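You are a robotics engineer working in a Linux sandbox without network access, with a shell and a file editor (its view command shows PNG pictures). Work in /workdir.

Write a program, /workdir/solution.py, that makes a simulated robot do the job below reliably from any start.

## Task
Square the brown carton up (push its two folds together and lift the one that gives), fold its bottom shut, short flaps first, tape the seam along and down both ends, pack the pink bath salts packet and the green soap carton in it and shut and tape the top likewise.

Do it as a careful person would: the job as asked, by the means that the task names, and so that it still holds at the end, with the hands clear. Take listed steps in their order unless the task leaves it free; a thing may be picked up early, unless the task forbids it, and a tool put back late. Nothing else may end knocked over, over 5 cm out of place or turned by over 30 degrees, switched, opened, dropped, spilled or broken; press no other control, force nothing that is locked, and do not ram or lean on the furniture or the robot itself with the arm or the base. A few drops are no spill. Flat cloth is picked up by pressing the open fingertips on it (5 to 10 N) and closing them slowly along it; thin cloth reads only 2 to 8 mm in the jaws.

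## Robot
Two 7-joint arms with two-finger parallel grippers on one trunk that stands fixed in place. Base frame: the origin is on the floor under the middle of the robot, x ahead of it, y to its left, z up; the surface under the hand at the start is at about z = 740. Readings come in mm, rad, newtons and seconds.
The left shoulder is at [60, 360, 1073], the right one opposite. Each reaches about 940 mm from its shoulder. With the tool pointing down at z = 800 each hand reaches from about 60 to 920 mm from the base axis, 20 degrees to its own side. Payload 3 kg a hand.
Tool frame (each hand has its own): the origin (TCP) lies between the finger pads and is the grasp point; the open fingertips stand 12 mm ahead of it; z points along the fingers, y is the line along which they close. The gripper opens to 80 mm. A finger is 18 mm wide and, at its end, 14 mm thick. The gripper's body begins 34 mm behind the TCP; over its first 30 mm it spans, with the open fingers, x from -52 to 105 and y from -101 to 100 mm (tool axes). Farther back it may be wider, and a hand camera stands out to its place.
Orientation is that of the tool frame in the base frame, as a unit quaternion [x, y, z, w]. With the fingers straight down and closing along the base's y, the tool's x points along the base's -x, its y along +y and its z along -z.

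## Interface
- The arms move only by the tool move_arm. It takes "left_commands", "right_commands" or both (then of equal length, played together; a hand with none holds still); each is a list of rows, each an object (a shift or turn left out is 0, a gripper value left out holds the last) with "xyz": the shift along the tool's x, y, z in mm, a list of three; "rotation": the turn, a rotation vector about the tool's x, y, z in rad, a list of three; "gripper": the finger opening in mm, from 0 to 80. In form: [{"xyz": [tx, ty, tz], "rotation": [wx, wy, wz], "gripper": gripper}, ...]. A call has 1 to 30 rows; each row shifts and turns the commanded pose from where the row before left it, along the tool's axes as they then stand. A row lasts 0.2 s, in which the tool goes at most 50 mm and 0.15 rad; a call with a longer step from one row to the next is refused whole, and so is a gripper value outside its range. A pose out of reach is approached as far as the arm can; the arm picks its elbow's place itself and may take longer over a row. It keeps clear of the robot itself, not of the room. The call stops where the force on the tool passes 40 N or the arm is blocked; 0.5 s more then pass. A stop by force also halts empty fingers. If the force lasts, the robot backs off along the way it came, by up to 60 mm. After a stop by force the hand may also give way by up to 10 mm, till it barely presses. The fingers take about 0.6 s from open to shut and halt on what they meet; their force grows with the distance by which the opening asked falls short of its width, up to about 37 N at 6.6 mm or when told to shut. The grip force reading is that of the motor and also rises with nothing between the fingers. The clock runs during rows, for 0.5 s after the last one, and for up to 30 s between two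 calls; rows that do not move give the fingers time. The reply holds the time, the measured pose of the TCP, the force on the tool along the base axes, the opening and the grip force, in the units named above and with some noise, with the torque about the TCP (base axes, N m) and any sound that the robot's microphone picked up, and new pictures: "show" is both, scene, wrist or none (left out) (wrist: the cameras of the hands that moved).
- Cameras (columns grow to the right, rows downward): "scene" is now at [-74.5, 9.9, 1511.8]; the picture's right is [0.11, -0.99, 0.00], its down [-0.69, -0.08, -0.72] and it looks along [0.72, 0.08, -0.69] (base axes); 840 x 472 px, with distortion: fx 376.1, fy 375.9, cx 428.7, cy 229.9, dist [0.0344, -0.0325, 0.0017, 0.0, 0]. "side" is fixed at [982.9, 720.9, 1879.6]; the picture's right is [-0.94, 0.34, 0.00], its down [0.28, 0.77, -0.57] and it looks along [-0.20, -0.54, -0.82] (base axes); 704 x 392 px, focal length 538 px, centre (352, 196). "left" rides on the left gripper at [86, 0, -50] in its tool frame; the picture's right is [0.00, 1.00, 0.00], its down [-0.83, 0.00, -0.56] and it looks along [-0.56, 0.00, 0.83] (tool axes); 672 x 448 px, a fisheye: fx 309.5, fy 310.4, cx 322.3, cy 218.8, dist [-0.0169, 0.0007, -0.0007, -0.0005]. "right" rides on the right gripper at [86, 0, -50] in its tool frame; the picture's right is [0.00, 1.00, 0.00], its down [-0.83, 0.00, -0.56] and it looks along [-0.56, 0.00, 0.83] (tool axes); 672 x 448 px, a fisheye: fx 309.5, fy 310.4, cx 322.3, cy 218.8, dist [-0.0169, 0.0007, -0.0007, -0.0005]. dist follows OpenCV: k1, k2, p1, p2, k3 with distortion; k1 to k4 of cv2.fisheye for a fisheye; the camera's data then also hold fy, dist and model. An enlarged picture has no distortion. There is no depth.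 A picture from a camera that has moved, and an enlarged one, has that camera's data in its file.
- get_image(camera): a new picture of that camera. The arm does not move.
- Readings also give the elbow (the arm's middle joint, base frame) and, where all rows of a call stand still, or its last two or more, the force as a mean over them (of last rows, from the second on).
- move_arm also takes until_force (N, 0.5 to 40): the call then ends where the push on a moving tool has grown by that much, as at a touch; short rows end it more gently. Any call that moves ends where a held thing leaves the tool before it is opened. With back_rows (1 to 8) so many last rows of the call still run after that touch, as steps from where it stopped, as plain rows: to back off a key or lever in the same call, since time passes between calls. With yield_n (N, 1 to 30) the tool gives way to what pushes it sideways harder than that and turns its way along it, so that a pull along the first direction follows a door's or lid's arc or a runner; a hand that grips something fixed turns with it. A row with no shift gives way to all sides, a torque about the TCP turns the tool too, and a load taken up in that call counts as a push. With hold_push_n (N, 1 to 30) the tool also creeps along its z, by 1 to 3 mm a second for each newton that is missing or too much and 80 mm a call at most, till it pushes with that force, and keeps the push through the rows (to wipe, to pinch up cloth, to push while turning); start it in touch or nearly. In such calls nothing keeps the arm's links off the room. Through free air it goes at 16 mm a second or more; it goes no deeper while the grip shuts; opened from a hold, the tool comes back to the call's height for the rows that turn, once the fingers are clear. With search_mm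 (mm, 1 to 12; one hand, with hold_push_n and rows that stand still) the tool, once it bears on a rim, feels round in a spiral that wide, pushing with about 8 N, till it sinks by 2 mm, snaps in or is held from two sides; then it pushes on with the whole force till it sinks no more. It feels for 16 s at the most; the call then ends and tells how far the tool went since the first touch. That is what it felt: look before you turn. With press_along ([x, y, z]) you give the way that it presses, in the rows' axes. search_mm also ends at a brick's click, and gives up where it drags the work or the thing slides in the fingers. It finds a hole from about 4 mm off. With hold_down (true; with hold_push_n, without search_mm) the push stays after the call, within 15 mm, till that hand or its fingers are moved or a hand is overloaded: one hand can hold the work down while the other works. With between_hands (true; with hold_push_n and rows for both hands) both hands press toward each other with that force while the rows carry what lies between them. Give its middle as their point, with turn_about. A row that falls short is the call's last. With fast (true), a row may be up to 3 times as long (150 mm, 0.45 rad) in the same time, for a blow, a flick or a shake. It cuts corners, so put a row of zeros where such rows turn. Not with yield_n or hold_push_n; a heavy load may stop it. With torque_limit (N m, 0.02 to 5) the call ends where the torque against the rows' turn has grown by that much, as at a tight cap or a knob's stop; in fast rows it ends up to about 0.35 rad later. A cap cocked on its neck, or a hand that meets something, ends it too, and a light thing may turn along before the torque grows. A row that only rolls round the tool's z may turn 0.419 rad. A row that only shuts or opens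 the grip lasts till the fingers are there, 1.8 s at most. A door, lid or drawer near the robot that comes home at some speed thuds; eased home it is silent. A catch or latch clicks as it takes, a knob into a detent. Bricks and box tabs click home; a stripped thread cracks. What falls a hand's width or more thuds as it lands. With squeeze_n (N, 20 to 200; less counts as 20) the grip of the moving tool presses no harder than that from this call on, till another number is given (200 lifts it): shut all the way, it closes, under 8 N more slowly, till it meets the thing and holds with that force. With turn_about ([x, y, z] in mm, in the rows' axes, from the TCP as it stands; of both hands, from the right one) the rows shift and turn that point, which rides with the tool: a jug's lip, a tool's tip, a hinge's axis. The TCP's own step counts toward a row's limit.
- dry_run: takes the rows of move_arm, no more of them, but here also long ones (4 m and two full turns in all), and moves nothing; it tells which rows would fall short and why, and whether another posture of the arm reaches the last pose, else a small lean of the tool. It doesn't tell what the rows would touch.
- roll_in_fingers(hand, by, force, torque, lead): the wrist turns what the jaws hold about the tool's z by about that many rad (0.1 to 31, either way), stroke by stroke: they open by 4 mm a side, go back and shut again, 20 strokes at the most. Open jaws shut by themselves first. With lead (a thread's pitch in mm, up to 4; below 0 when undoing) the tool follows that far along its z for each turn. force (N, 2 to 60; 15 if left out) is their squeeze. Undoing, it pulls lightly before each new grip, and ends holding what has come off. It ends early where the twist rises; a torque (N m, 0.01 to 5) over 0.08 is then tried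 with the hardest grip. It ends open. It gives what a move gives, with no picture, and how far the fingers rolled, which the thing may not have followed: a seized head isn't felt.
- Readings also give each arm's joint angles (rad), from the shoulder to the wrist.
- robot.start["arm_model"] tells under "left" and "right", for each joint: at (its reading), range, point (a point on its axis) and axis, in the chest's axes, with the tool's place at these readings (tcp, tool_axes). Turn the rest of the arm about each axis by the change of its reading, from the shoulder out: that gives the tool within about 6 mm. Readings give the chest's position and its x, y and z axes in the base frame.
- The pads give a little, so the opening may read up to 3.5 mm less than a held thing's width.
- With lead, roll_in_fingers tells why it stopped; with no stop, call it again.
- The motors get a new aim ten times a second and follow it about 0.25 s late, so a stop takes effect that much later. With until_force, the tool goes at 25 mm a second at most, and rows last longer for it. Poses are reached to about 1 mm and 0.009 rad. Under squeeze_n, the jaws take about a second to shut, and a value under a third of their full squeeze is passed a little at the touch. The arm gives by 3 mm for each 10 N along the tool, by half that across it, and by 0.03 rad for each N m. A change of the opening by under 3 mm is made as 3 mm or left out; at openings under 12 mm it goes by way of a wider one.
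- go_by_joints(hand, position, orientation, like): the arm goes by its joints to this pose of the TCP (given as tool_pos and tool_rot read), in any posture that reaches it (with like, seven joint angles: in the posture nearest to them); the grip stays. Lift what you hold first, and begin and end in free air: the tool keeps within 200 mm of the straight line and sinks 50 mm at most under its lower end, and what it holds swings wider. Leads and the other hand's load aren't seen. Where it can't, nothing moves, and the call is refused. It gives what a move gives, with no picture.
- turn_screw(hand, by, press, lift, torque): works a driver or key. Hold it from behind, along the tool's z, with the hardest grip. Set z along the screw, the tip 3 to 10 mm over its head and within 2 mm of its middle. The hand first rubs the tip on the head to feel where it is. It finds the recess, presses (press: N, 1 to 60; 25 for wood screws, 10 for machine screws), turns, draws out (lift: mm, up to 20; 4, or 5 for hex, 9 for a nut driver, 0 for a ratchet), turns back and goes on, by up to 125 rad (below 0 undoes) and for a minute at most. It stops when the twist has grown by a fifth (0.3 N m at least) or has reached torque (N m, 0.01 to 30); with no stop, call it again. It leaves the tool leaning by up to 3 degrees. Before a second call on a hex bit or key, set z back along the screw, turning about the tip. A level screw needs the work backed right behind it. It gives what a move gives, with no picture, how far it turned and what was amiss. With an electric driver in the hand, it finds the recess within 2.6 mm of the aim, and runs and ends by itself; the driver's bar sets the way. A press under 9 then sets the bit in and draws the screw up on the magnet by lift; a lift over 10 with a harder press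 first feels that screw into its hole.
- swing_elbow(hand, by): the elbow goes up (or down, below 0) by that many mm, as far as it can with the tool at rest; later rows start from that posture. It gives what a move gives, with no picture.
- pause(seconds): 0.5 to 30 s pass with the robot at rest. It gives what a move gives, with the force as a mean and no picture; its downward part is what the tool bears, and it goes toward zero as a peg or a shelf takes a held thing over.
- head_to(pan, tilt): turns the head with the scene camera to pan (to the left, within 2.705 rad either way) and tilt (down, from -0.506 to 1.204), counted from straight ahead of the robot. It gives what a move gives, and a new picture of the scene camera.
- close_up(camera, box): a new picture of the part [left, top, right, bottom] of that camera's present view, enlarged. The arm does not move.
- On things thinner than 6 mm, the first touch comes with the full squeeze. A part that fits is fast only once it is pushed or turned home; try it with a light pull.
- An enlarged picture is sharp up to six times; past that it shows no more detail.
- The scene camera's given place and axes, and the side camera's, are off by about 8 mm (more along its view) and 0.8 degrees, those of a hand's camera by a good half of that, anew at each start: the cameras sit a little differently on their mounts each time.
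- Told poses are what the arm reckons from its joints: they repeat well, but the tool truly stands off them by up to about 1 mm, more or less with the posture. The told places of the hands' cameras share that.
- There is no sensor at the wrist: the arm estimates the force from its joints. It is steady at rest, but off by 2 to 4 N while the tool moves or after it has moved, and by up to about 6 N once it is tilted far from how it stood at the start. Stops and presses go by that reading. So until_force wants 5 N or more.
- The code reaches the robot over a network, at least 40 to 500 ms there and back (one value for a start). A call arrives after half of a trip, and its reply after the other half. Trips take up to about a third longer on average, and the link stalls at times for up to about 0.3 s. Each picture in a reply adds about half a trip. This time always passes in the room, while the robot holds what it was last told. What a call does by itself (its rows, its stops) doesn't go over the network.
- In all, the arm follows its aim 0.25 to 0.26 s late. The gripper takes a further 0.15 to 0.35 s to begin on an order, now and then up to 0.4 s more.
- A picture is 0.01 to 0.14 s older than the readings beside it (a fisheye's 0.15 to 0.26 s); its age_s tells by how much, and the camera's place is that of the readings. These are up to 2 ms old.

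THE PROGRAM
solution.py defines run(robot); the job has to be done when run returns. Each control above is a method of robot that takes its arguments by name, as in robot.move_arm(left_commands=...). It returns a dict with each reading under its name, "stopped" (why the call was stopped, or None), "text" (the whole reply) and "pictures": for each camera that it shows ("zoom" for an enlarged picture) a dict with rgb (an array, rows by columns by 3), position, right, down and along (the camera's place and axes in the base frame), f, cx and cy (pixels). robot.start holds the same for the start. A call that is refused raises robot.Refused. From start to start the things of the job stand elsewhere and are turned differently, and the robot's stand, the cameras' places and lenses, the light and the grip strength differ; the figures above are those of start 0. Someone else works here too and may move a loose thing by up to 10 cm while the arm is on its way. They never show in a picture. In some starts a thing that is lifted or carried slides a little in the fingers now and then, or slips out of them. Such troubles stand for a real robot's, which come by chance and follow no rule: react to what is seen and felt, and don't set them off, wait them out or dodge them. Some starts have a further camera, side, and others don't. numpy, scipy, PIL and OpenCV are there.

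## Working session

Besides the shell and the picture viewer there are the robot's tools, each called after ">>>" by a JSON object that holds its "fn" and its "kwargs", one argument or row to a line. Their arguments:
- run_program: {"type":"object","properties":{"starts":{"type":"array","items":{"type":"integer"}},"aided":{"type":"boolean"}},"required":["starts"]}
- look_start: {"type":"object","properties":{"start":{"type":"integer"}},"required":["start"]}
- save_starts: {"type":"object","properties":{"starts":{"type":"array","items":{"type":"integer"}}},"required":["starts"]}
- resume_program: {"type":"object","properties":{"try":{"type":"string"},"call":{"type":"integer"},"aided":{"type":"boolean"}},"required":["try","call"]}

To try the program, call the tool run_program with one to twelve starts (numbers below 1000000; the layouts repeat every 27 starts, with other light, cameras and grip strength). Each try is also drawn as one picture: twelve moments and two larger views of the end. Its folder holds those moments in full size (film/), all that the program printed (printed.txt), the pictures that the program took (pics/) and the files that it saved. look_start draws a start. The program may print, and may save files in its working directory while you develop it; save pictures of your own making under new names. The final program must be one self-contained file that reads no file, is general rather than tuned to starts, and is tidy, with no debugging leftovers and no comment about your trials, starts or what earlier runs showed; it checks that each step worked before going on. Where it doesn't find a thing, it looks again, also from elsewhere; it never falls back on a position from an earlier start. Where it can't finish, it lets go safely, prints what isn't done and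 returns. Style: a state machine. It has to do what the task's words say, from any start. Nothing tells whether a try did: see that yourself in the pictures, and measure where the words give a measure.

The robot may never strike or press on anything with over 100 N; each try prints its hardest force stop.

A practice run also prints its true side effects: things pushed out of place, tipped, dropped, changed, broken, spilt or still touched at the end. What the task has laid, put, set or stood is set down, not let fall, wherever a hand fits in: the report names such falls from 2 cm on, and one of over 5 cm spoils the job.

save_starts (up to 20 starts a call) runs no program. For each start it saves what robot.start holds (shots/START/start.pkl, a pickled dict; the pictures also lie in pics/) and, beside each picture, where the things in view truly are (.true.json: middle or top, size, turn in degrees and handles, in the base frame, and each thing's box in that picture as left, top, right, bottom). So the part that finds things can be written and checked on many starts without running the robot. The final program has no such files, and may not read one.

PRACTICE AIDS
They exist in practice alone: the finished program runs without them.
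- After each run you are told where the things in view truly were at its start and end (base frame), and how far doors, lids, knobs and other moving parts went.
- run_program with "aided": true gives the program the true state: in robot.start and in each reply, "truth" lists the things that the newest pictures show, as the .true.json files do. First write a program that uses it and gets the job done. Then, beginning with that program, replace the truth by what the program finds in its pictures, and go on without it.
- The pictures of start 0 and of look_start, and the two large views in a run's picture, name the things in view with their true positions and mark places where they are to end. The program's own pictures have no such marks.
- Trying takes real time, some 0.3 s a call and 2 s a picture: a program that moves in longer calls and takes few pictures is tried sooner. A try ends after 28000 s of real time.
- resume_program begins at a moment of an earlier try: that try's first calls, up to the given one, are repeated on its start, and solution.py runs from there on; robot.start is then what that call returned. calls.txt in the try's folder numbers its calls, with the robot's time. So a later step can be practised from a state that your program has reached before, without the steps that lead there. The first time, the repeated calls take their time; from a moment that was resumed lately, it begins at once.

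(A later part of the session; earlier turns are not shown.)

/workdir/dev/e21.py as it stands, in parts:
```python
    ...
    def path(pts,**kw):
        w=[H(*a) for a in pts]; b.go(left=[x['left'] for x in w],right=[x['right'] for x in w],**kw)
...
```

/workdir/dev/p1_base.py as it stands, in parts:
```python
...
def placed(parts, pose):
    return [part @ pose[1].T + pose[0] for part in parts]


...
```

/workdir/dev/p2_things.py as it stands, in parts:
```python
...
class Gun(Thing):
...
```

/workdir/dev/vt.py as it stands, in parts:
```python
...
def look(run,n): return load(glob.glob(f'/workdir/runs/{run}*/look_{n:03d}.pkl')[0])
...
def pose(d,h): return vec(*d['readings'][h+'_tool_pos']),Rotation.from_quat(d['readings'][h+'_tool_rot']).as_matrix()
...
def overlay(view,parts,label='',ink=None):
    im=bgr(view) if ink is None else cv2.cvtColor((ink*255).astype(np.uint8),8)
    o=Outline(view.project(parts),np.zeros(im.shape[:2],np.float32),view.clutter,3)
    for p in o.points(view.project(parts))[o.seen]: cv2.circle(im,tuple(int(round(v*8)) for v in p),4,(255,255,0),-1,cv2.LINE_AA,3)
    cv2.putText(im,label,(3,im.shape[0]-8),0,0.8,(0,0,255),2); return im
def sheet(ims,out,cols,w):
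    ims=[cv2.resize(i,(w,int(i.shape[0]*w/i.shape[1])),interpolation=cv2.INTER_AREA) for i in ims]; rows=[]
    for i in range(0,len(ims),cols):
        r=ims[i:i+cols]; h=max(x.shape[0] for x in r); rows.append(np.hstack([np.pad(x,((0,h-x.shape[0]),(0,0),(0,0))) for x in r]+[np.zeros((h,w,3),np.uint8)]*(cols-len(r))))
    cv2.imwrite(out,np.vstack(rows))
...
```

```bash
cd /workdir/dev; cat p2_things.py p3_sight.py
```

```text
# ---------------------------------------------------------------- the things of the job

def block(xs, ys, zs):
    return np.array([(x, y, z) for x in xs for y in ys for z in zs], float)


def cylinder(x, y, radius, zs):
    return np.array([(x + radius * cos(a), y + radius * sin(a), z) for a in range(0, 360, 15) for z in zs])


def rounded(xs, ys, zs, by):
    """A block with its edges taken off."""
    inner = [np.array(span) + (by, -by) for span in (xs, ys, zs)]
    return np.vstack([block(xs, *inner[1:]), block(inner[0], ys, inner[2]), block(*inner[:2], zs)])


def hand_parts(opening):
    """A hand's body, its camera and its fingers, in the tool's frame."""
    return [block((-25, 31), (-101, 101), (-110, -34)), block((31, 113), (-13, 13), (-85, -47)),
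            *(block((-9, 9), (side * opening / 2, side * (opening / 2 + 14)), (-34, FINGERTIP)) for side in (-1, 1))]


@dataclass(frozen=True)
class Thing:
    """Something on the table: its middle and the heading of its long axis."""
    x: float
    y: float
    yaw: float

    @property
    def along(self):
        return heading(self.yaw)

    @property
    def across(self):
        return heading(self.yaw + 90)

    def at(self, along=0.0, across=0.0, z=TABLE):
        return vec(self.x, self.y, z) + self.along * along + self.across * across

    def apart(self, other):
        return np.hypot(self.x - other.x, self.y - other.y)

    def is_at(self, spot, distance, angle):
        return self.apart(spot) < distance and abs(wrap(self.yaw - spot.yaw)) < angle

    def moved(self, to):
        return replace(self, x=to.x, y=to.y, yaw=to.yaw)

    def shiny(self):
        """Parts whose colour tells nothing."""
        return []

    def covers(self):
        """Those of them that hide some of the rest."""
        return []


@dataclass(frozen=True)
class Carton(Thing):
    """lie: 'flat', 'lying' (opened, on a long wall), 'down' (bottom up) or 'up'.

    The flap angles are those of the upper flaps, inward from upright: the long ones on the
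    side of -across and +across, the short ones at the end of -along and +along.
    """
    lie: str = 'flat'
    corner: float = 90.0
    long: tuple = (0.0, 0.0)
    short: tuple = (0.0, 0.0)

    @property
    def crease(self):
        """Height of the upper edge of the walls."""
        return TABLE + HEIGHT + (FLAP if self.lie == 'down' else BOARD / 2)

    @property
    def lid(self):
        """Height of the upper flaps' outside when they are shut."""
        return self.crease + BOARD / 2

    def parts(self):
        """Its walls and flaps, each as the corners of a block."""
        corner = 2 if self.lie == 'flat' else self.corner
        if self.lie in ('flat', 'lying'):
            middle, axis = self.at(z=TABLE + BOARD + WIDTH / 2 * sin(corner)), -self.across
        else:
            middle, axis = self.at(z=self.crease - HEIGHT / 2), Z
        lengthways = self.along * LENGTH
        crossways = (self.along * cos(corner) + np.cross(axis, self.along) * sin(corner)) * WIDTH
        walls = [(-crossways, lengthways, 0), (crossways, lengthways, 0),
                 (-lengthways, crossways, BOARD), (lengthways, crossways, BOARD)]
        parts = []
        for (offset, span, sunk), angle in zip(walls, (*self.long, *self.short)):
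            hinge, half, thick = unit(span), np.linalg.norm(span) / 2, (-BOARD / 2, BOARD / 2)
            outward = unit(offset - hinge * (offset @ hinge))
            centre = middle + (offset + outward * BOARD) / 2
            parts.append(block((-half, half), (-HEIGHT / 2, HEIGHT / 2), thick) @ [hinge, axis, outward] + centre)
            for up, bent in ((axis, angle), (-axis, 90 if self.lie == 'up' else 0)):
                axes = [hinge, up * cos(bent) - outward * sin(bent), up * sin(bent) + outward * cos(bent)]
                parts.append(block((3 - half, half - 3), (0, FLAP), thick) @ axes + centre + up * (HEIGHT / 2 - sunk))
        return parts

    def lies(self):
        return ([Carton(self.x, self.y, self.yaw, lie) for lie in ('flat', 'lying')]
                + [replace(self, lie=lie, corner=90) for lie in ('down', 'up')])

    def bulk(self):
        """A block round it, with room for spread flaps."""
        if self.lie in ('flat', 'lying'):
            return Packet(self.x, self.y, self.yaw, (LENGTH + WIDTH, HEIGHT + 2 * FLAP, 8 if self.lie == 'flat' else WIDTH))
        return Packet(self.x, self.y, self.yaw, (2 * END + 2 * FLAP * sin(-min(*self.short, 0)),
                                                 2 * SIDE + 2 * FLAP * sin(-min(*self.long, 0)), self.crease + FLAP - TABLE))


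@dataclass(frozen=True)
class Packet(Thing):
    size: tuple = (0.0, 0.0, 0.0)       # along, across and up, as it lies

    @property
    def pose(self):
        return self.at(z=TABLE + self.size[2] / 2), rot(Z, self.yaw)

    @property
    def shape(self):
        return [block(*[(-side / 2, side / 2) for side in self.size])]

    def parts(self):
        return placed(self.shape, self.pose)

    def lies(self):
        short, middle, long = sorted(self.size)
        return [replace(self, size=size) for size in ((long, middle, short), (long, short, middle), (middle, short, long))]

    def distance(self, points):
        place, axes = self.pose
        return np.linalg.norm(np.maximum(np.abs((points - place) @ axes) - vec(*self.size) / 2, 0), axis=1).min()


@dataclass(frozen=True)
class Gun(Thing):
    plate_up: bool = False

    shape = [rounded((-153, -24), (-28, -7), (-15, 16), 2.7),       # handle
             cylinder(35, 10.5, 54.5, (-24.5, 24.5)),               # roll
             cylinder(*GUN_ROLLER[:2], ROLLER_RADIUS, (-24, 25)),
             np.array([(x, y, z) for x, y in ((83.5, 35), (130.5, -56.5)) for z in (-24, 24)])]     # tape
    plate = np.array([(x, y, -26) for x, y in ((-34, -33), (-34, 25), (68, 25), (150, -44), (146, -56))], float)

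    @property
    def pose(self):
        side = -1 if self.plate_up else 1
        return self.at(z=TABLE + GUN_MIDDLE), np.column_stack([self.along, self.across * side, Z * side])

    def parts(self):
        return placed(self.shape, self.pose)

    def shiny(self):
        return placed([self.plate], self.pose)

    def covers(self):
        return self.shiny() if self.plate_up else []

    def lies(self):
        return [replace(self, plate_up=up) for up in (False, True)]


@dataclass(frozen=True)
class Room:
    """The free part of the table: x of its near edge and of what stands behind, y of its left end."""
    near: float
    far: float
    left: float


class Sight:
    """Finds things with the head camera, which is first put right by looking at the hands."""

    PAN = -0.12
    # Black parts of a hand, in the tool's frame: its camera's housing and a finger pad at full opening.
    HOUSING = block(*[(-11.65, 11.65)] * 3) @ rot(Y, -34).T + vec(93.0, 0, -65.9)
    PAD = rounded((-9.2, 9.2), (40.5, 50.0), (-5.3, 11.3), 1.5)

    def __init__(self, arms):
        self.arms = arms
        self.pan = self.head = self.white = None
        self.error = np.zeros(6)                            # of the head camera's mount
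        self.backdrop = np.zeros(PLAN_CELLS, np.float32)    # a plan of what misleads
        self.seen = {}                                      # each thing as it was last seen

    # ---- taking pictures

    def turn_head(self, pan):
        if pan != self.pan:
            self.pan, self.head = pan, self.arms.call('head_to', pan=pan, tilt=0.8)['pictures']['scene']
        if self.white is None:
            spots = block(np.arange(600, 820, 10), np.arange(-500, 300, 10), (TABLE,))
            columns, rows = View(self.head, 1).project([spots])[0].astype(int).T
            self.white = table_white(self.head['rgb'][rows, columns])

    def close_up(self, camera, box):
        return self.arms.call('close_up', camera=camera, box=[int(v) for v in box])['pictures']['zoom']

    def view(self, parts, margin):
        """An enlarged picture from the head that holds these parts, with a margin in mm."""
        head, points = View(self.head, 1), np.vstack(parts)
        pixels = head.project([points])[0]
        margin = margin * self.head['f'] / np.linalg.norm(points.mean(axis=0) - self.head['position'])
        low, high = pixels.min(axis=0) - margin, pixels.max(axis=0) + margin
        half = np.maximum((high - low) / 2, (90, 50))
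        half = np.maximum(half, half[::-1] * (1.2, 0.4))
        size = vec(head.width, head.height)
        middle = np.clip((low + high) / 2, 40, size - 40)
        view = View(self.close_up('scene', np.clip([middle - half, middle + half], 0, size).ravel()), self.white, self.error)
        view.clutter = cv2.warpPerspective(self.backdrop, view.plan_to_picture(), (view.width, view.height))
        return view

    def overview(self):
        return self.view([block((430, 1300), (-760, 560), (TABLE,))], 0)

    def hand_view(self, hand, pose, box):
        """An enlarged picture from a parked hand, which goes to this pose for it."""
        self.arms.swing(FROM_ABOVE, **{hand: backed(pose, 60)}, opening=80)
        self.arms.go(**{hand: pose}, rest=3)
        picture = self.close_up(hand, box)
        self.arms.go(**{hand: backed(pose, 60)})
        self.arms.park(hand)
        return View(picture, table_white(picture['rgb'][::4, ::4].reshape(-1, 3)))

    # ---- getting to know the room

    def calibrate(self):
        """Shows the hands to the head camera, and fits how that sits on its mount."""
        shots = []
        for middle, apart in ((vec(560, -110, 850), 130), (vec(700, -110, 850), 70), (vec(640, -110, 950), 110)):
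            self.arms.swing(FROM_SIDE, opening=80, rest=2, **{
                hand: (middle - inward * apart, pitched(inward, 20)) for hand, inward in zip(HANDS, (-Y, Y))})
            marks = [mark for pose in map(self.arms.pose, HANDS)
                     for mark in placed([self.HOUSING, self.PAD * (1, np.sign(pose[1][0, 1]), 1)], pose)]
            shots.append((self.view([block(*zip(middle - (0, 195, 0), middle + (0, 195, 130)))], 30), marks))
        self.arms.park()
        views = [view for view, _ in shots]
        inks = [view.ink('black') for view in views]

        def drawn(error):
            return [view.project(marks, error) for view, marks in shots]

        reach = 110
        scores = sum(cv2.matchTemplate(np.pad(ink * 2 - 1, reach, constant_values=-1).astype(np.float32),
                                       draw(parts, ink.shape).astype(np.float32), cv2.TM_CCORR)
                     for ink, parts in zip(inks, drawn(np.zeros(6))))
        down, right = np.array(np.unravel_index(np.argmax(scores), scores.shape)) - reach
        turn = np.degrees(vec(down, -right, 0)) / np.mean([view.picture['f'] for view in views])
        error, match = fit(drawn, views, inks, (0, 0, 0, *turn), (8, 8, 8, 1, 1, 1), (24, 16, 12, 8, 5, 3, 3))
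        if match < 0.6:
            raise Trouble('the hands were not recognised in the pictures')
        self.error = error

    def survey(self):
        """Finds the things of the job and the free part of the table."""
        self.turn_head(self.PAN)
        self.backdrop[:] = 0
        self.calibrate()
        wide = self.overview()
        near = wide.brightening([[(x, y, TABLE) for x in range(340, 660, 3)] for y in range(-250, 330, 10)])[0] + 20
        left = wide.brightening([[(near + x, y, TABLE) for y in range(680, 300, -3)] for x in range(10, 250, 10)])[1]
        x, y = PLAN_CORNER[:, None, None] + 2 * np.indices(PLAN_CELLS)
        self.backdrop[(x < near - 30) | (y > left + 10)] = 1
        middle = near + 200, -100
        anywhere = {'carton': Carton(*middle, ACROSS), 'gun': Gun(*middle, 0),
                    **{name: Packet(*middle, 0, size) for name, size in PACKETS.items()}}
        for name, thing in anywhere.items():
            wide = wide.without(self.find(name, thing, known=False).parts())
        strange = np.float32((wide.ink('carton') > 0.4) & (wide.clutter == 0))
        strange = cv2.warpPerspective(strange, np.linalg.inv(wide.plan_to_picture()), PLAN_CELLS)
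        self.backdrop = np.maximum(self.backdrop, cv2.dilate(strange, np.ones((3, 3))))
        behind = (cv2.erode(strange, np.ones((3, 3))) > 0.5) & (x > near + 250) & (abs(y + 30) < 280)
        return Room(near, x[behind].min(initial=1100) - 45, left)

    # ---- finding things

    def find(self, name, thing, known=True):
        """Looks for a thing where it should be, then all over the table, then from elsewhere."""
        for view, guess in self.leads(name, thing, known):
            found, match = self.match(name, view, guess)
            if match < (0.75 if name == 'carton' else 0.95):
                others = [self.match(name, view, lie) for lie in guess.lies() if lie != guess]
                found, match = max([(found, match), *others], key=lambda result: result[1] + 0.1 * (result[0] is found))
            if match > 0.5 and view.holds(found.parts()) and 350 < found.x < 1150 and abs(found.y) < 850:
                self.seen[name] = found
                return found
        raise Trouble(f'the {name} was not found')

    def leads(self, name, thing, known):
        """Pictures in which the thing may be, each with a guess at its place."""
        def plain(view):
            return view.without([part for other in {'carton', 'gun'} & set(self.seen) - {name} for part in self.seen[other].parts()])

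        def spotted(view):
            turns = range(-180, 180, 10) if name == 'gun' else range(-90, 90, 10)
            x, y, _ = view.ground(vec(view.width, view.height) / 2, TABLE)
            guesses = [replace(lie, x=x, y=y, yaw=thing.yaw + turn) for lie in (thing.lies() if known else [thing]) for turn in turns]
            return search(plain(view), view.ink(name), guesses, 900)

        self.turn_head(self.PAN)
        if known:
            yield plain(self.view(thing.parts(), 50)), thing
        for pan in (self.PAN, self.PAN + 0.4, self.PAN - 0.4):
            self.turn_head(pan)
            guess = spotted(self.overview())
            yield plain(self.view(guess.parts(), 50)), guess
        for hand, y in (('left', 150), ('right', -400)):
            if self.arms.is_parked(hand):
                view = self.hand_view(hand, (vec(600, y, 1120), frame(-Z, -X)), (110, 40, 540, 360))
                yield plain(view), spotted(view)

    @staticmethod
    def refine(view, ink, thing, **spreads):
        """Fits a thing's place, and further fields given with their uncertainty. Returns it and the match."""
        spreads = {'x': 10, 'y': 10, 'yaw': 6, **spreads}
        sizes = [np.size(getattr(thing, name)) for name in spreads]

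        def built(numbers):
            values = np.split(numbers, np.cumsum(sizes)[:-1])
            return replace(thing, **{name: tuple(v) if len(v) > 1 else v[0] for name, v in zip(spreads, values)})

        numbers, match = fit(lambda n: [view.project(built(n).parts())], [view.without(thing.shiny())], [ink],
                             np.hstack([getattr(thing, name) for name in spreads]),
                             np.repeat(list(spreads.values()), sizes))
        return built(numbers), match

    def match(self, name, view, guess):
        """The thing near the guess that fits the picture best, and the share of its outline that fits."""
        ink = view.ink(name)
        turns = {'carton': range(-24, 25, 6), 'gun': range(-180, 180, 8)}.get(name, range(-90, 90, 10))
        guesses = [replace(guess, yaw=guess.yaw + turn) for turn in turns]
        if name == 'carton' and guess.lie == 'lying':
            guesses = [replace(g, corner=corner) for g in guesses for corner in range(8, 105, 8)]
        thing = search(view, ink, guesses, 130)
        thing = search(view, ink, [replace(thing, yaw=thing.yaw + turn) for turn in (-3, 0, 3)], 15)
        if name != 'carton' or thing.lie == 'flat':
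            return self.refine(view, ink, thing)
        if thing.lie == 'lying':
            return self.refine(view, ink, thing, corner=10)
        carton, _ = self.refine(view, ink, thing, corner=2, long=10, short=10)
        votes = view.votes(ink, 0.5)
        per_degree = (view.picture['f'] / 2000) ** 2 * 2
        for pair in ('long', 'short'):
            for i, likely in enumerate(getattr(guess, pair)):
                def bent(angle):
                    return replace(carton, **{pair: tuple(angle if k == i else a for k, a in enumerate(getattr(carton, pair)))})

                carton = bent(max((likely, *range(-40, 91, 5)), key=lambda angle: (
                    (view.cover(bent(angle).parts(), 0.5) * votes).sum() - per_degree * abs(angle - likely))))
        return self.refine(view, ink, carton, corner=2, long=5, short=5)

    def glimpse(self, carton, hidden):
        """The carton, where it has shifted a little and these parts hide some of it."""
        view = self.view(carton.parts(), 30).without(hidden)
        found, match = self.refine(view, view.ink('carton'), carton)
        return found if match > 0.6 else carton

    def in_hand(self, hand, name, thing, hold, spread):
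        """A held thing's pose in the tool's frame. It may have slid along the pads and tilted between them."""
        place, axes = pose = self.arms.pose(hand)

        def slid(numbers):
            tilt = rot(Y, numbers[2])
            return tilt @ hold[0] + vec(numbers[0], 0, numbers[1]), tilt @ hold[1]

        def parts(numbers):
            return placed(placed(thing.shape, slid(numbers)), pose)

        view = self.view(parts((0, 0, 0)), 50).without(placed(hand_parts(self.arms.opening(hand)), pose))
        ink = view.ink(name)
        results = [fit(lambda n: [view.project(parts(n))], [view], [ink], np.multiply(spread, start), spread)
                   for start in [(0, 0, 0), *np.eye(3) * 2, *np.eye(3) * -2]]
        numbers, match = max(results, key=lambda result: result[1] + 0.1 * (result is results[0]))
        if match < 0.4:
            raise Trouble(f'the {name} is not seen in the hand as it should be')
        return slid(numbers)

    # ---- checking the work

    def lies_inside(self, name, carton):
        """Whether a packet's colour shows through the carton's open top."""
        mouth = [placed([block((-END, END), (-SIDE, SIDE), (0,))], (carton.at(z=carton.crease), rot(Z, carton.yaw)))[0]]
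        view = self.view(carton.parts(), 30)
        scale = view.picture['f'] / np.linalg.norm(carton.at() - view.camera()[0])
        return (view.ink(name) * view.cover(mouth)).sum() / scale ** 2 > 400

    @staticmethod
    def tape_length(view, start, way, sideways, length):
        """How far tape runs, unbroken, on both sides of a line: it differs from the board beside it."""
        runs = np.arange(4, length, 2)
        colours = {aside: np.log(sample(view.colour, view.project([start + np.outer(runs, way) + sideways * aside])[0][None])[0] + 0.03)
                   for aside in (-45, -9, 9, 45)}
        changes = [(colours[aside] - (colours[-45] + colours[45]) / 2).T for aside in (-9, 9)]
        bare = [(r - g) / 0.05 + np.maximum(b, 0) / 0.3 < 1 for r, g, b in changes]
        broken = np.convolve(bare[0] | bare[1], np.ones(4), 'valid') == 4
        return float(runs[np.argmax(broken)] if broken.any() else length)

    def tape(self, box):
        """The length of the tape down the near end, along the seam, and down the far end."""
        head = self.view(box.parts(), 30)
        pose = box.at(END + 5, z=box.lid + 69), pitched(box.along, 75)
        hand = self.hand_view('right', pose, (170, 140, 480, 360))
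        hand.error, _ = fit(lambda error: [hand.project(box.parts(), error)], [hand.without(placed(hand_parts(80)[2:], pose))],
                            [hand.ink('carton')], np.zeros(6), (4, 4, 4, 0.5, 0.5, 0.5), (40, 30, 20, 12, 8, 5))
        near, far = box.at(-END, z=box.lid), box.at(END, z=box.lid)
        return (self.tape_length(head, near, -Z, box.across, 90),
                self.tape_length(head, near, box.along, box.across, 2 * END - 4),
                self.tape_length(hand, far, -Z, box.across, 90))
```

```bash
cd /workdir/dev; cat p3a_fit.py vt.py summ.py build.py dbg.py
```

```text
# ---------------------------------------------------------------- pictures

PLAN_CORNER, PLAN_CELLS = vec(300, -900), (900, 900)


def ramp(values, low, high):
    return np.clip((values - low) / (high - low), 0, 1)


def table_white(colours):
    order = np.argsort(colours[:, 2])
    return np.median(colours[order[len(order) * 6 // 10:len(order) * 9 // 10]], axis=0)


class View:
    """An enlarged picture, its colours taken against the table's white."""

    def __init__(self, picture, white, error=np.zeros(6)):
        self.picture, self.error = picture, error
        self.axes = Rotation.from_matrix([picture[k] for k in ('right', 'down', 'along')]).as_matrix()
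        self.height, self.width = picture['rgb'].shape[:2]
        self.clutter = np.zeros((self.height, self.width), np.float32)     # where the backdrop misleads
        self.colour = cv2.GaussianBlur(picture['rgb'].astype(np.float32), (0, 0), 0.7) / np.float32(white)

    def camera(self, error=None):
        """The camera's place and axes, put right by a shift and a turn in its own frame."""
        error = self.error if error is None else error
        turn = Rotation.from_rotvec(error[3:], degrees=True).as_matrix()
        return self.picture['position'] + error[:3] @ self.axes, turn.T @ self.axes

    def project(self, parts, error=None):
        place, axes = self.camera(error)
        centre = vec(self.picture['cx'], self.picture['cy']) - 0.5
        rays = [(np.asarray(part) - place) @ axes.T for part in parts]
        return [ray[..., :2] / ray[..., 2:] * self.picture['f'] + centre for ray in rays]

    def holds(self, parts):
        pixels = np.vstack(self.project(parts))
        return bool(np.all((pixels > 0) & (pixels < (self.width, self.height))))

    def ground(self, pixel, z):
        place, axes = self.camera()
        ray = vec(*(pixel + 0.5 - vec(self.picture['cx'], self.picture['cy'])), self.picture['f']) @ axes
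        return place + ray * (z - place[2]) / ray[2]

    def plan_to_picture(self):
        """The homography from a plan of the table, in cells of 2 mm counted from PLAN_CORNER."""
        cells = np.float32([(300, 150), (600, 150), (300, 350), (600, 350)])
        pixels = self.project([np.c_[PLAN_CORNER + 2 * cells[:, ::-1], [TABLE] * 4]])[0]
        return cv2.getPerspectiveTransform(cells, np.float32(pixels))

    def without(self, parts):
        """The view with no heed paid to what these parts cover."""
        view = copy(self)
        view.clutter = np.maximum(self.clutter, cv2.dilate(self.cover(parts), np.ones((9, 9))))
        return view

    def brightening(self, lines):
        """The mean point at which these lines, run side by side, step from dark to bright."""
        blue = np.log(sample(self.colour[..., 2], self.project([np.array(lines)])[0]) + 0.03)
        steps = np.tanh((blue[:, 6:] - blue[:, :-6]) / 0.4).mean(axis=0)
        return np.mean(lines, axis=0)[3 + np.argmax(steps)]

    def votes(self, ink, scale):
        """For and against each pixel's being covered by the thing, at a smaller scale."""
        return cv2.resize(np.minimum(ink * 2 - 1, 1 - self.clutter), None, fx=scale, fy=scale, interpolation=cv2.INTER_AREA)

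    def ink(self, kind):
        """For each pixel, from 0 to 1, how much it looks like this stuff."""
        r, g, b = np.log(np.moveaxis(self.colour, 2, 0) + 0.03)
        dark = ramp(self.colour.max(axis=2), 0.55, 0.3)
        if kind == 'black':
            return dark * ramp(r - b, 0.35, 0.2)
        if kind == 'gun':
            return np.maximum(ramp(r - b, 0.12, 0.45), dark)
        if kind == 'carton':
            return np.maximum(ramp(r - b, 0.1, 0.42) * ramp(g - b, 0.0, 0.08) * ramp(r - g, -0.05, 0.03), dark)
        ink = {'pink': ramp(r - g, 0.06, 0.22) * ramp(g - b, 0.12, 0.04),
               'green': ramp(g - r, 0.04, 0.18) * ramp(g - b, 0.0, 0.08)}[kind]
        return cv2.morphologyEx(ink, cv2.MORPH_CLOSE, np.ones((7, 7)))      # over the white print

    def cover(self, parts, scale=1.0):
        return draw([p * scale for p in self.project(parts)], (round(self.height * scale), round(self.width * scale)))


def draw(parts, shape):
    mask = np.zeros(shape, np.uint8)
    for pixels in parts:
        cv2.fillConvexPoly(mask, cv2.convexHull(np.round(pixels * 8).astype(np.int32)), 1, shift=3)
    return mask


def sample(image, pixels):
    pixels = pixels.astype(np.float32)
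    return cv2.remap(image.astype(np.float32), pixels[..., 0], pixels[..., 1], cv2.INTER_LINEAR,
                     borderMode=cv2.BORDER_REPLICATE)


class Outline:
    """Points on the outline of convex parts in a picture, and the edges of the ink near them."""

    def __init__(self, parts, ink, clutter, reach):
        corners, ends, first = np.vstack(parts), [], 0
        for pixels in parts:
            hull = first + cv2.convexHull(pixels.astype(np.float32), returnPoints=False)[:, 0]
            for a, b in zip(hull, np.roll(hull, -1)):
                count = int(np.linalg.norm(corners[b] - corners[a]) / 4 + 0.5)
                ends += [(a, b, (i + 0.5) / count) for i in range(count)]
            first += len(pixels)
        a, b, share = np.array(ends).T
        self.a, self.b, self.share = a.astype(int), b.astype(int), share[:, None]
        points, side = self.points(parts), corners[self.b] - corners[self.a]
        self.normals = side[:, ::-1] * (1, -1) / np.linalg.norm(side, axis=1)[:, None]
        beyond = points[:, None] + self.normals[:, None] * [[2.5], [5]]
        outside = sample(draw(parts, ink.shape) + clutter, beyond).max(axis=1) < 0.3
        self.seen = outside & np.all((points > 3) & (points < np.array(ink.shape[::-1]) - 4), axis=1)

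        offsets = np.arange(-reach - 3, reach + 3.1, 0.5)
        profiles = sample(ink, points[:, None] + self.normals[:, None] * offsets[:, None])
        kernel = np.float32([[1, 2, 3, 4, 4, 3, 0, -3, -4, -4, -3, -2, -1]]) / 17
        steps = cv2.filter2D(profiles, -1, kernel, borderType=cv2.BORDER_REPLICATE)
        best = 6 + np.argmax((steps * (1 - 0.4 * (offsets / reach) ** 2))[:, 6:-6], axis=1)
        before, peak, after = (steps[np.arange(len(best)), best + i] for i in (-1, 0, 1))
        self.found = offsets[best] + 0.5 * np.clip((after - before) / np.maximum(2 * (2 * peak - before - after), 1e-3), -1, 1)
        self.weights = ramp(peak, 0.15, 0.5) * self.seen
        self.edges = (points * self.normals).sum(axis=1) + self.found

    def points(self, parts):
        corners = np.vstack(parts)
        return corners[self.a] * (1 - self.share) + corners[self.b] * self.share

    def misses(self, parts):
        return (self.points(parts) * self.normals).sum(axis=1) - self.edges


def fit(drawn, views, inks, guess, spread, reaches=(16, 12, 8, 5, 3, 3)):
    """Fits numbers so that the parts drawn from them, in each picture, match the ink's edges.

    Returns the numbers, and the share of the outlines that then lies on an edge.
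    """
    guess, spread = vec(*guess), vec(*spread)
    numbers = guess.copy()
    for reach in reaches:
        outlines = [Outline(parts, ink, view.clutter, reach) for parts, view, ink in zip(drawn(numbers), views, inks)]

        def misses(trial):
            return np.concatenate([o.misses(parts) for o, parts in zip(outlines, drawn(trial))])

        miss, weights = misses(numbers), np.concatenate([o.weights for o in outlines])
        slopes = np.column_stack([(misses(numbers + step) - miss) / 0.01 for step in np.diag(spread) * 0.01])
        change, prior = np.zeros(len(guess)), (numbers - guess) / spread
        for scale in (reach, reach / 2, reach / 3, reach / 3):
            pull = slopes.T * weights / (1 + ((miss + slopes @ change) / scale) ** 2) ** 2 / 10
            change = -np.linalg.solve(pull @ slopes + np.eye(len(guess)), pull @ miss + prior)
        numbers += change * spread
    hits = (abs(miss + slopes @ change) < 2.5) & (weights > 0.3)
    return numbers, hits.sum() / max(1, sum(o.seen.sum() for o in outlines))


def search(view, ink, candidates, radius):
    """Slides each candidate's outline over the ink. Returns the one that covers it best, in its place."""
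    scale = min(1.0, 220 / view.width)
    votes = view.votes(ink, scale)
    rows, columns = np.indices(votes.shape)
    best = []
    for thing in candidates:
        parts = thing.parts()
        middle = thing.at(z=np.vstack(parts)[:, 2].mean())
        anchor = view.project([middle])[0] * scale
        shown, hidden = ([p * scale - anchor for p in view.project(some)] for some in (parts, thing.covers()))
        half = int(np.abs(np.vstack(shown)).max()) + 2
        mask = np.greater(*(draw([p + half for p in some], (2 * half + 1, 2 * half + 1)) for some in (shown, hidden)))
        scores = cv2.filter2D(votes, -1, mask.astype(np.float32), borderType=cv2.BORDER_CONSTANT)
        within = radius * scale * view.picture['f'] / np.linalg.norm(middle - view.camera()[0])
        scores[np.hypot(columns - anchor[0], rows - anchor[1]) > within] = -np.inf
        row, column = np.unravel_index(np.argmax(scores), scores.shape)
        x, y, _ = view.ground(vec(column, row) / scale, middle[2])
        best.append((scores[row, column], replace(thing, x=x, y=y)))
    return max(best, key=lambda b: b[0])[1]
# offline vision helpers
import pickle,glob,json,numpy as np,cv2,os,zlib
G={}
for f in ('p1_base.py','p2_things.py','p3a_fit.py','p3_sight.py'): exec(open('/workdir/dev/'+f).read(),G)
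globals().update({k:v for k,v in G.items() if not k.startswith('__')})
np.set_printoptions(precision=2,suppress=True,linewidth=200)
ld=lambda v:G[v[1]](**v[2]) if isinstance(v,tuple) and len(v)==3 and isinstance(v[0],str) and v[0]=='@' else {k:ld(x) for k,x in v.items()} if isinstance(v,dict) else v
def load(f):
    d=pickle.load(open(f,'rb')); vs=[]
    for p in d['views']:
        v=View(dict(p['pic'],rgb=cv2.imdecode(np.frombuffer(p['pic']['rgb'],np.uint8),1)),p['white'],p['error']); v.clutter=cv2.imdecode(np.frombuffer(p['clutter'],np.uint8),0).astype(np.float32)/255; vs.append(v)
    d.update(views=vs,file=f,n=int(f[-7:-4]),args=[ld(a) for a in d['args']],res=ld(d['res']),true=ld(d['true'])); return d
def look(run,n): return load(glob.glob(f'/workdir/runs/{run}*/look_{n:03d}.pkl')[0])
def looks(run,ok=lambda d:True):
    for f in sorted(glob.glob(f'/workdir/runs/{run}*/look_*.pkl')):
        d=pickle.load(open(f,'rb')); d.update(file=f,n=int(f[-7:-4]),args=[ld(a) for a in d['args']],res=ld(d['res']),true=ld(d['true']))
        if ok(d): yield load(f)
def state(run,n): return ld(pickle.loads(zlib.decompress(open(glob.glob(f'/workdir/runs/{run}*/state_{n:03d}.pkl')[0],'rb').read())))
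def pose(d,h): return vec(*d['readings'][h+'_tool_pos']),Rotation.from_quat(d['readings'][h+'_tool_rot']).as_matrix()
def bgr(v): return np.ascontiguousarray(v.picture['rgb'][...,::-1])
def overlay(view,parts,label='',ink=None):
    im=bgr(view) if ink is None else cv2.cvtColor((ink*255).astype(np.uint8),8)
    o=Outline(view.project(parts),np.zeros(im.shape[:2],np.float32),view.clutter,3)
    for p in o.points(view.project(parts))[o.seen]: cv2.circle(im,tuple(int(round(v*8)) for v in p),4,(255,255,0),-1,cv2.LINE_AA,3)
    cv2.putText(im,label,(3,im.shape[0]-8),0,0.8,(0,0,255),2); return im
def sheet(ims,out,cols,w):
    ims=[cv2.resize(i,(w,int(i.shape[0]*w/i.shape[1])),interpolation=cv2.INTER_AREA) for i in ims]; rows=[]
    for i in range(0,len(ims),cols):
        r=ims[i:i+cols]; h=max(x.shape[0] for x in r); rows.append(np.hstack([np.pad(x,((0,h-x.shape[0]),(0,0),(0,0))) for x in r]+[np.zeros((h,w,3),np.uint8)]*(cols-len(r))))
    cv2.imwrite(out,np.vstack(rows))
def arm_models():
    S=pickle.load(open('/workdir/shots/0/start.pkl','rb')); return {h:Kinematics(S['arm_model'][h],np.array(S['chest position']),np.eye(3)) for h in HANDS}
#!/usr/bin/env python3
import sys,glob,re
for d in sorted(glob.glob(f'/workdir/runs/{sys.argv[1]}_*')):
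    L=open(d+'/log.txt').read().split('\n'); out=[]; st=''
    for i,l in enumerate(L):
        if l[:1].isalpha() and not l.startswith('TROUBLE'): st=l.split()[0]
        if l.startswith('TROUBLE'): out.append('  '+st+': '+re.sub(r'\(the readings.*one|; the commanded.*one|the arm was stopped: |\'','',l[8:])[:150])
        elif re.match(r'   #\d+ [LR]\d',l): out.append('    '+st+' '+l.strip()[:70])
        elif (m:=re.search(r' q(0\.\d\d)',l)) and 'find' in l and float(m[1])<(0.68 if 'gun' in l else 0.7): out.append('    '+st+' '+l.strip()[:100])
        elif 'in_hand' in l and (m:=re.search(r'\[(.*)\] (\S+)',l)) and (max(abs(float(v)) for v in m[1].split())>6 or abs(float(m[2]))>3): out.append('    '+l.strip())
    print(d[14:],L[-2]); print(*out[:int(sys.argv[2]) if len(sys.argv)>2 else 12],sep='\n') if out else 0
#!/usr/bin/env python3
# build.py [dev|final] [v=state,state] [r=RUN:CALL] [stop=state] [x=extra.py]
import sys,base64,glob,py_compile
mode=sys.argv[1]; o=dict(a.split('=') for a in sys.argv[2:]); R=lambda f:open('/workdir/dev/'+f).read()
s=R('p1_base.py')+R('p2_things.py')+R('p3a_fit.py')+R('p3_sight.py')+R('p4_job.py')
if mode=='final': s+='\n\ndef run(robot):\n    Job(robot).run()\n'
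else:
    s+=R('dbg.py')+(R(o['x']) if 'x' in o else ''); res=None
    if 'r' in o:
        run,c=o['r'].split(':'); res=base64.b64encode(open(glob.glob(f'/workdir/runs/{run}*/**/state_{int(c):03d}.pkl',recursive=True)[0],'rb').read()).decode()
    s+=f"\nVERBOSE.update({o.get('v','').split(',')!r})\ndef run(robot): dev_run(robot,{res!r},{o.get('stop')!r})\n"
open('/workdir/solution.py','w').write(s); py_compile.compile('/workdir/solution.py',doraise=True)


# ---- dev hooks
import pickle,base64,time,zlib
np.set_printoptions(precision=1,suppress=True,linewidth=200)
TRUTH={}; N=[0,0]; ARMS=[None]; JOB=[None]; PICS=[]; LOG=open('log.txt','w'); VERBOSE=set(); STATE=['']; AIDED=[False]
def log(*a): print('  ',*a,file=LOG,flush=True)
def f0(v): return ','.join('%.0f'%x for x in v)
def fmt(c):
    s='%.0f,%.0f y%.1f'%(c.x,c.y,c.yaw)
    return s+(' %s c%.0f L%s S%s'%(c.lie,c.corner,f0(c.long),f0(c.short)) if isinstance(c,Carton) else ' '+f0(c.size) if isinstance(c,Packet) else ' PLATE UP'*c.plate_up)
def true_carton(e):
    T={n[13:]:t for n,t in TRUTH.items() if n.startswith('brown carton')}
    new=lambda n:n in T and T[n]['n']==N[1]
    if not new(''): return None
    t=T['']; c=vec(*t['centre']); yaw=e.yaw+wrap(t['yaw']-e.yaw,180)
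    corner=next((T[n]['now'] if n!='back wall' else 180-T[n]['now'] for n in('left wall','right wall','back wall') if new(n)),90)
    if e.lie=='flat': c=c+heading(t['yaw'])*75; return replace(e,x=c[0],y=c[1],yaw=t['yaw'])
    if e.lie=='lying': c=c+heading(t['yaw'])*75*cos(corner); return replace(e,x=c[0],y=c[1],yaw=yaw,corner=corner)
    o=next((n for n in('back wall','left wall','right wall','inside') if new(n)),None); w=heading(yaw+90)
    if o is None: return None
    w=w*np.sign((vec(*T[o].get('centre',T[o].get('top')))-c)@w)
    ex=heading(t['yaw']); c=c+w*76.75+ex*75*cos(corner); r=replace(e,x=c[0],y=c[1],yaw=yaw,corner=corner)
    L,S=[-99,-99],[-99,-99]
    for n in('front','back','left','right'):
        k=n+(' bottom flap' if e.lie=='down' else ' top flap')
        if new(k):
            d=vec(*T[k]['centre'])-r.at()
            if n in('front','back'): L[int(d@r.across>0)]=T[k]['now']
            else: S[int(d@r.along>0)]=T[k]['now']
    return replace(r,long=tuple(L),short=tuple(S))
def note(r):
    if r.get('pictures') and 'zoom' not in r['pictures'] and r.get('truth'):
        N[1]+=1; AIDED[0]=True
        for t in r['truth']: TRUTH[t['name']]=dict(t,n=N[1])
_call=Arms.call
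def call(self,control,**a):
    r=_call(self,control,**a); N[0]+=1; note(r)
    if control=='go_by_joints': log('rejoint',a['hand'])
    if control=='move_arm':
        F=lambda h:vec(*self.readings[h+'_force']); big=max(np.linalg.norm(F(h)) for h in HANDS)
        if STATE[0] in VERBOSE or big>22 or r['stopped']:
            line=['#%d'%N[0],*[f"{h[0].upper()}{f0(self.pose(h)[0])} F{f0(F(h))} o{self.opening(h):.0f}" for h in HANDS if h+'_commands' in a],(r['stopped'] or '')[:95]]
            if not(STATE[0] in VERBOSE and AIDED[0] and JOB[0].carton): log(*line)
        if STATE[0] in VERBOSE and AIDED[0] and JOB[0].carton:
            note(_call(self,'get_image',camera='scene')); N[0]+=1; t=TRUTH['brown carton']; b=JOB[0].carton; g=TRUTH.get('red tape gun'); ro=''
            if JOB[0].gun_hold: ro='roller %s'%JOB[0].roller_place()+' Fr '+f0(F('right')@rot(Z,b.yaw))
            log(*line,'| box',f0(t['centre']),t['yaw'],'' if t['n']==N[1] else 'old',ro)
        for l in r['text'].split('\n'):
            if 'out of reach' in l or 'sound' in l.lower() or 'clear of' in l: log('#%d'%N[0],l[:170])
    return r
Arms.call=call
def pack_view(v): return dict(pic=dict(v.picture,rgb=cv2.imencode('.png',np.ascontiguousarray(v.picture['rgb']))[1].tobytes()),error=v.error,clutter=cv2.imencode('.png',(v.clutter*255).astype(np.uint8))[1].tobytes(),white=v.white)
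_vi=View.__init__
def vi(s,picture,white,*a):
    _vi(s,picture,white,*a); s.white=white
    if not np.isscalar(white): PICS.append(s)
View.__init__=vi
_wo=View.without
def wo(s,parts):
    v=_wo(s,parts)
    if s in PICS and not getattr(s,'done',0): v.done=1; PICS[PICS.index(s)]=v
    return v
View.without=wo
ld=lambda v:globals()[v[1]](**v[2]) if isinstance(v,tuple) and len(v)==3 and isinstance(v[0],str) and v[0]=='@' else {k:ld(x) for k,x in v.items()} if isinstance(v,dict) else v
sv=lambda v:('@',type(v).__name__,vars(v)) if hasattr(v,'__dataclass_fields__') else {k:sv(x) for k,x in v.items()} if isinstance(v,dict) else v
def keep(kind,args,res,true=None):
    pickle.dump(dict(kind=kind,args=[sv(a) for a in args],res=sv(res),true=sv(true),views=[pack_view(v) for v in PICS],readings={k:v for k,v in ARMS[0].readings.items() if k not in('pictures','truth','text')}),open('look_%03d.pkl'%N[0],'wb')); PICS.clear()
Q=[]; _fit=fit
def fit(*a,**k):
    r=_fit(*a,**k); Q.append(r[1]); return r
def hook(name):
    fn=getattr(Sight,name)
    def w(s,*a,**k):
        Q.clear(); r=None
        try:
            r=fn(s,*a,**k); return r
        finally:
            true=None; q='q%.2f'%max(Q) if Q else ''
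            if r is None and name!='calibrate': log(name,'FAILED',str(a[:1])[:12],q)
            elif name in('find','glimpse'):
                nm=a[0] if name=='find' else 'carton'; d=''
                if AIDED[0] and name=='glimpse' or AIDED[0] and TRUE[0]:
                    s.arms.call('get_image',camera='scene')
                    t=next((t for n,t in TRUTH.items() if n.startswith({'gun':'red'}.get(nm,nm)) and t['n']==N[1]),None)
                    true=true_carton(r) if nm=='carton' else t and replace(r,x=t['centre'][0],y=t['centre'][1],yaw=t['yaw'])
                    if true: d='| d %.1f,%.1f,%.1f'%(r.x-true.x,r.y-true.y,wrap(r.yaw-true.yaw,180))+(' '+fmt(true).split(' ',3)[-1] if nm=='carton' and r.lie!='flat' else '')
                log('#%d'%N[0],name,nm,fmt(r),q,'views%d'%len(PICS) if len(PICS)>1 else '',d)
            elif name=='in_hand': log('#%d'%N[0],name,a[1],r[0]-a[3][0],np.degrees(Rotation.from_matrix(r[1]@a[3][1].T).as_rotvec()[1]).round(1),q)
            elif name=='calibrate': log(name,s.error,q)
            else: log('#%d'%N[0],name,r)
            keep(name,a,r,true)
    setattr(Sight,name,w)
TRUE=[True]
for n_ in('find','glimpse','in_hand','calibrate','survey','lies_inside','tape'): hook(n_)
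def snap(name,parts=None,margin=60):
    j=JOB[0]; v=j.sight.view(parts or j.carton.parts(),margin); cv2.imwrite('snap_%s.png'%name,np.ascontiguousarray(v.picture['rgb'][...,::-1])); PICS.clear()
def dev_run(robot,resume=None,stop=None):
    if resume:
        d=pickle.loads(zlib.decompress(base64.b64decode(resume))); robot.start.update({k:v for k,v in d['start'].items() if k not in robot.start})
    job=Job(robot); ARMS[0]=job.arms; JOB[0]=job; note(robot.start); state='survey'
    if resume:
        vars(job).update(ld(d['job'])); vars(job.sight).update(ld(d['sight'])); state={'tape':'tape_far_end'}.get(d['state'],d['state']); N[0]=d['n']
        job.arms.call('pause',seconds=0.5); job.sight.pan=None; job.sight.turn_head(Sight.PAN)
    def wrapstate(name):
        fn=getattr(job,name)
        def w():
            if name==stop: return None
            STATE[0]=name; print('%s #%d t%.0f'%(name,N[0],job.arms.readings['time']),file=LOG,flush=True)
            open('state_%03d.pkl'%N[0],'wb').write(zlib.compress(pickle.dumps(dict(state=name,n=N[0],job=sv({k:v for k,v in vars(job).items() if k not in('arms','sight') and not callable(v)}),sight=sv({k:v for k,v in vars(job.sight).items() if k not in('arms','head')}),
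                start={k:robot.start[k] for k in('arm_model','chest position','chest axes')}))))
            try: return fn()
            except Trouble as t:
                import traceback; print('TROUBLE',t,'#%d'%N[0],[f'{f.name}:{f.lineno}' for f in traceback.extract_tb(t.__traceback__)[1:4]],file=LOG,flush=True); raise
        setattr(job,name,w)
    for n in 'survey clear_space place_flat square stand_up fold_short fold_long take_gun tape_far_end tape_seam tape_near_end cut_tape return_gun turn_over open_long open_short pack repack check_tape tidy_up flip_gun recover'.split():
        if hasattr(job,n): wrapstate(n)
    job.run(state); print('END #%d t%.0f'%(N[0],job.arms.readings['time']),file=LOG,flush=True)
```

```bash
cd /workdir/dev; ls ../runs/067_start37 | head -80; grep -n "" ../runs/067_start37/log.txt | sed -n '/#32[0-9]/,$p' | cut -c1-220 | head -40; echo; grep -n -B3 -A14 "FAILED" ../runs/067_start49/log.txt | cut -c1-220 | head -50
```

```text
calls.txt
film
film.png
log.txt
look_010.pkl
look_014.pkl
look_017.pkl
look_020.pkl
look_023.pkl
look_025.pkl
look_039.pkl
look_051.pkl
look_055.pkl
look_069.pkl
look_071.pkl
look_073.pkl
look_082.pkl
look_098.pkl
look_108.pkl
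look_117.pkl
look_119.pkl
look_128.pkl
look_137.pkl
look_139.pkl
look_151.pkl
look_153.pkl
look_157.pkl
look_159.pkl
look_168.pkl
look_175.pkl
look_177.pkl
look_189.pkl
look_209.pkl
look_211.pkl
look_217.pkl
look_228.pkl
look_235.pkl
look_237.pkl
look_247.pkl
look_254.pkl
look_256.pkl
look_258.pkl
look_264.pkl
look_266.pkl
look_274.pkl
look_276.pkl
look_278.pkl
look_284.pkl
look_286.pkl
look_295.pkl
look_297.pkl
look_306.pkl
look_308.pkl
look_318.pkl
look_327.pkl
look_329.pkl
look_336.pkl
pics
printed.txt
solution.py
state_000.pkl
state_023.pkl
state_037.pkl
state_046.pkl
state_051.pkl
state_067.pkl
state_071.pkl
state_080.pkl
state_082.pkl
state_098.pkl
state_106.pkl
state_117.pkl
state_137.pkl
state_144.pkl
state_145.pkl
state_151.pkl
state_157.pkl
state_166.pkl
state_173.pkl
state_184.pkl
98:   #327 find carton 680,-68 y-19.5 up c92 L43,42 S85,85 q0.89  | d -4.7,0.6,0.5 c90 L-99,-99 S-99,-99
99:take_gun #327 t668
100:   #329 find gun 803,-484 y-0.3 q0.87  
101:tape_far_end #334 t681
102:   in_hand FAILED ('right',) q0.20
103:TROUBLE the gun is not seen in the hand as it should be #336 ['tape_far_end:1378', 'w:1720', 'in_hand:862']
104:recover #336 t687
105:return_gun #337 t689
106:   #340 R761,-500,796 F-2,-1,-2 o22 stopped in row 2 (right hand): the force on the tool changed by as much as was asked; the comma
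107:TROUBLE the arm was stopped: stopped in row 2 (right hand): the force on the tool changed by as much as was asked; the commanded pose now lies on the row's line, as far along as the tool got #340 ['return_gun:1435', 
108:TROUBLE the arm was stopped: stopped in row 2 (right hand): the force on the tool changed by as much as was asked; the commanded pose now lies on the row's line, as far along as the tool got #340 ['recover:1588', 'le
109:recover #340 t697
110:return_gun #341 t699
111:   #344 R761,-500,796 F-2,-1,-2 o22 stopped in row 2 (right hand): the force on the tool changed by as much as was asked; the comma
112:TROUBLE the arm was stopped: stopped in row 2 (right hand): the force on the tool changed by as much as was asked; the commanded pose now lies on the row's line, as far along as the tool got #344 ['return_gun:1435', 
113:TROUBLE the arm was stopped: stopped in row 2 (right hand): the force on the tool changed by as much as was asked; the commanded pose now lies on the row's line, as far along as the tool got #344 ['recover:1588', 'le
114:recover #344 t704
115:return_gun #345 t706
116:   #348 R761,-501,795 F-2,-1,-2 o22 stopped in row 2 (right hand): the force on the tool changed by as much as was asked; the comma
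117:TROUBLE the arm was stopped: stopped in row 2 (right hand): the force on the tool changed by as much as was asked; the commanded pose now lies on the row's line, as far along as the tool got #348 ['return_gun:1435', 
118:TROUBLE the arm was stopped: stopped in row 2 (right hand): the force on the tool changed by as much as was asked; the commanded pose now lies on the row's line, as far along as the tool got #348 ['recover:1588', 'le
119:recover #348 t711
120:return_gun #349 t713
121:   #352 R762,-502,795 F-2,-0,-2 o22 stopped in row 2 (right hand): the force on the tool changed by as much as was asked; the comma
122:TROUBLE the arm was stopped: stopped in row 2 (right hand): the force on the tool changed by as much as was asked; the commanded pose now lies on the row's line, as far along as the tool got #352 ['return_gun:1435', 
123:TROUBLE the arm was stopped: stopped in row 2 (right hand): the force on the tool changed by as much as was asked; the commanded pose now lies on the row's line, as far along as the tool got #352 ['recover:1588', 'le
124:recover #352 t717
125:return_gun #353 t720
126:   #356 R761,-501,795 F-2,-0,-3 o22 stopped in row 2 (right hand): the force on the tool changed by as much as was asked; the comma
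127:TROUBLE the arm was stopped: stopped in row 2 (right hand): the force on the tool changed by as much as was asked; the commanded pose now lies on the row's line, as far along as the tool got #356 ['return_gun:1435', 
128:TROUBLE the arm was stopped: stopped in row 2 (right hand): the force on the tool changed by as much as was asked; the commanded pose now lies on the row's line, as far along as the tool got #356 ['recover:1588', 'le
129:recover #356 t724
130:return_gun #357 t726
131:   #360 R761,-501,795 F-3,-1,-3 o22 stopped in row 2 (right hand): the force on the tool changed by as much as was asked; the comma
132:TROUBLE the arm was stopped: stopped in row 2 (right hand): the force on the tool changed by as much as was asked; the commanded pose now lies on the row's line, as far along as the tool got #360 ['return_gun:1435', 
133:TROUBLE the arm was stopped: stopped in row 2 (right hand): the force on the tool changed by as much as was asked; the commanded pose now lies on the row's line, as far along as the tool got #360 ['recover:1588', 'le
134:recover #360 t730
135:return_gun #361 t732
136:   #364 R762,-501,795 F-1,-2,-3 o22 stopped in row 2 (right hand): the force on the tool changed by as much as was asked; the comma
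137:TROUBLE the arm was stopped: stopped in row 2 (right hand): the force on the tool changed by as much as was asked; the commanded pose now lies on the row's line, as far along as the tool got #364 ['return_gun:1435', 

111-take_gun #339 t761
112-   #341 find gun 796,-620 y9.4 q0.98  
113-tape_far_end #346 t776
114:   in_hand FAILED ('right',) q0.25
115-TROUBLE the gun is not seen in the hand as it should be #348 ['tape_far_end:1378', 'w:1720', 'in_hand:862']
116-recover #348 t782
117-return_gun #349 t785
118-   #350 R757,-645,821 F0,-0,1 o0 stopped in row 23 (right hand): the held thing left the tool; the commanded pose is now the mea
119-TROUBLE the held thing has slipped out of the fingers #350 ['return_gun:1433', 'swing:271', 'go:240']
120-TROUBLE the held thing has slipped out of the fingers #350 ['recover:1588', 'let_go:1615', 'w:1755']
121-recover #350 t791
122-   #355 find carton 681,-127 y-19.5 up c92 L44,43 S85,85 q0.81  | d -3.6,1.8,0.5 c90 L-99,-99 S-99,-99
123-check_tape #355 t799
124-   #357 find carton 681,-127 y-19.5 up c92 L44,43 S85,85 q0.80  | d -3.7,1.9,0.5 c90 L-99,-99 S-99,-99
125-   #359 find gun 767,-615 y-9.0 q0.93  
126-take_gun #359 t799
127-   #361 find gun 767,-615 y-9.0 q0.93  
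128-tape_far_end #366 t818
```

```bash
cd /workdir/dev; cat > /tmp/a.py <<'E'
import sys; sys.path.insert(0,'/workdir/dev')
from vt import *
ims=[]
for run,n in (('067_start37',336),('067_start49',348),('067_start37',153)):
    try: d=look(run,n)
    except Exception as e: print(e); continue
    v=d['views'][0]; p=pose(d,'right'); hold=d['args'][3] if len(d['args'])>3 else None
    print(d['kind'],p[0], d['readings']['right_force'], d['readings']['right_wrist_torque'], d['readings']['right_opening'])
    if d['kind']=='in_hand': ims.append(overlay(v,placed(placed(Gun.shape,hold),p),run))
sheet(ims,'/tmp/a.png',2,640)
E
python3 /tmp/a.py; grep in_hand ../runs/067_start37/log.txt; tail -22 ../runs/067_start37/calls.txt | cut -c1-150 | head -3
```

```text
in_hand [ 629.6 -270.7  981.4] [-2.9, 0.0, -4.2] [0.29, 0.3, -0.24] 21.7
in_hand [ 630.2 -329.3  982.3] [-2.0, 0.0, -5.3] [0.05, 0.03, -0.27] 21.8
find [ 400.4 -560.2 1100.2] [-1.7, -0.4, 0.1] [0.16, -0.11, 0.14] 20.1
   #175 in_hand gun [4.8 0.  0.3] 0.3 q0.71
   #264 in_hand pink [-0.3  0.   0.6] -0.4 q1.00
   #284 in_hand green [-0.6  0.   0.1] -0.2 q0.96
   in_hand FAILED ('right',) q0.20
TROUBLE the gun is not seen in the hand as it should be #336 ['tape_far_end:1378', 'w:1720', 'in_hand:862']
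359 729.0 s move_arm
360 730.2 s move_arm
361 732.4 s move_arm
```

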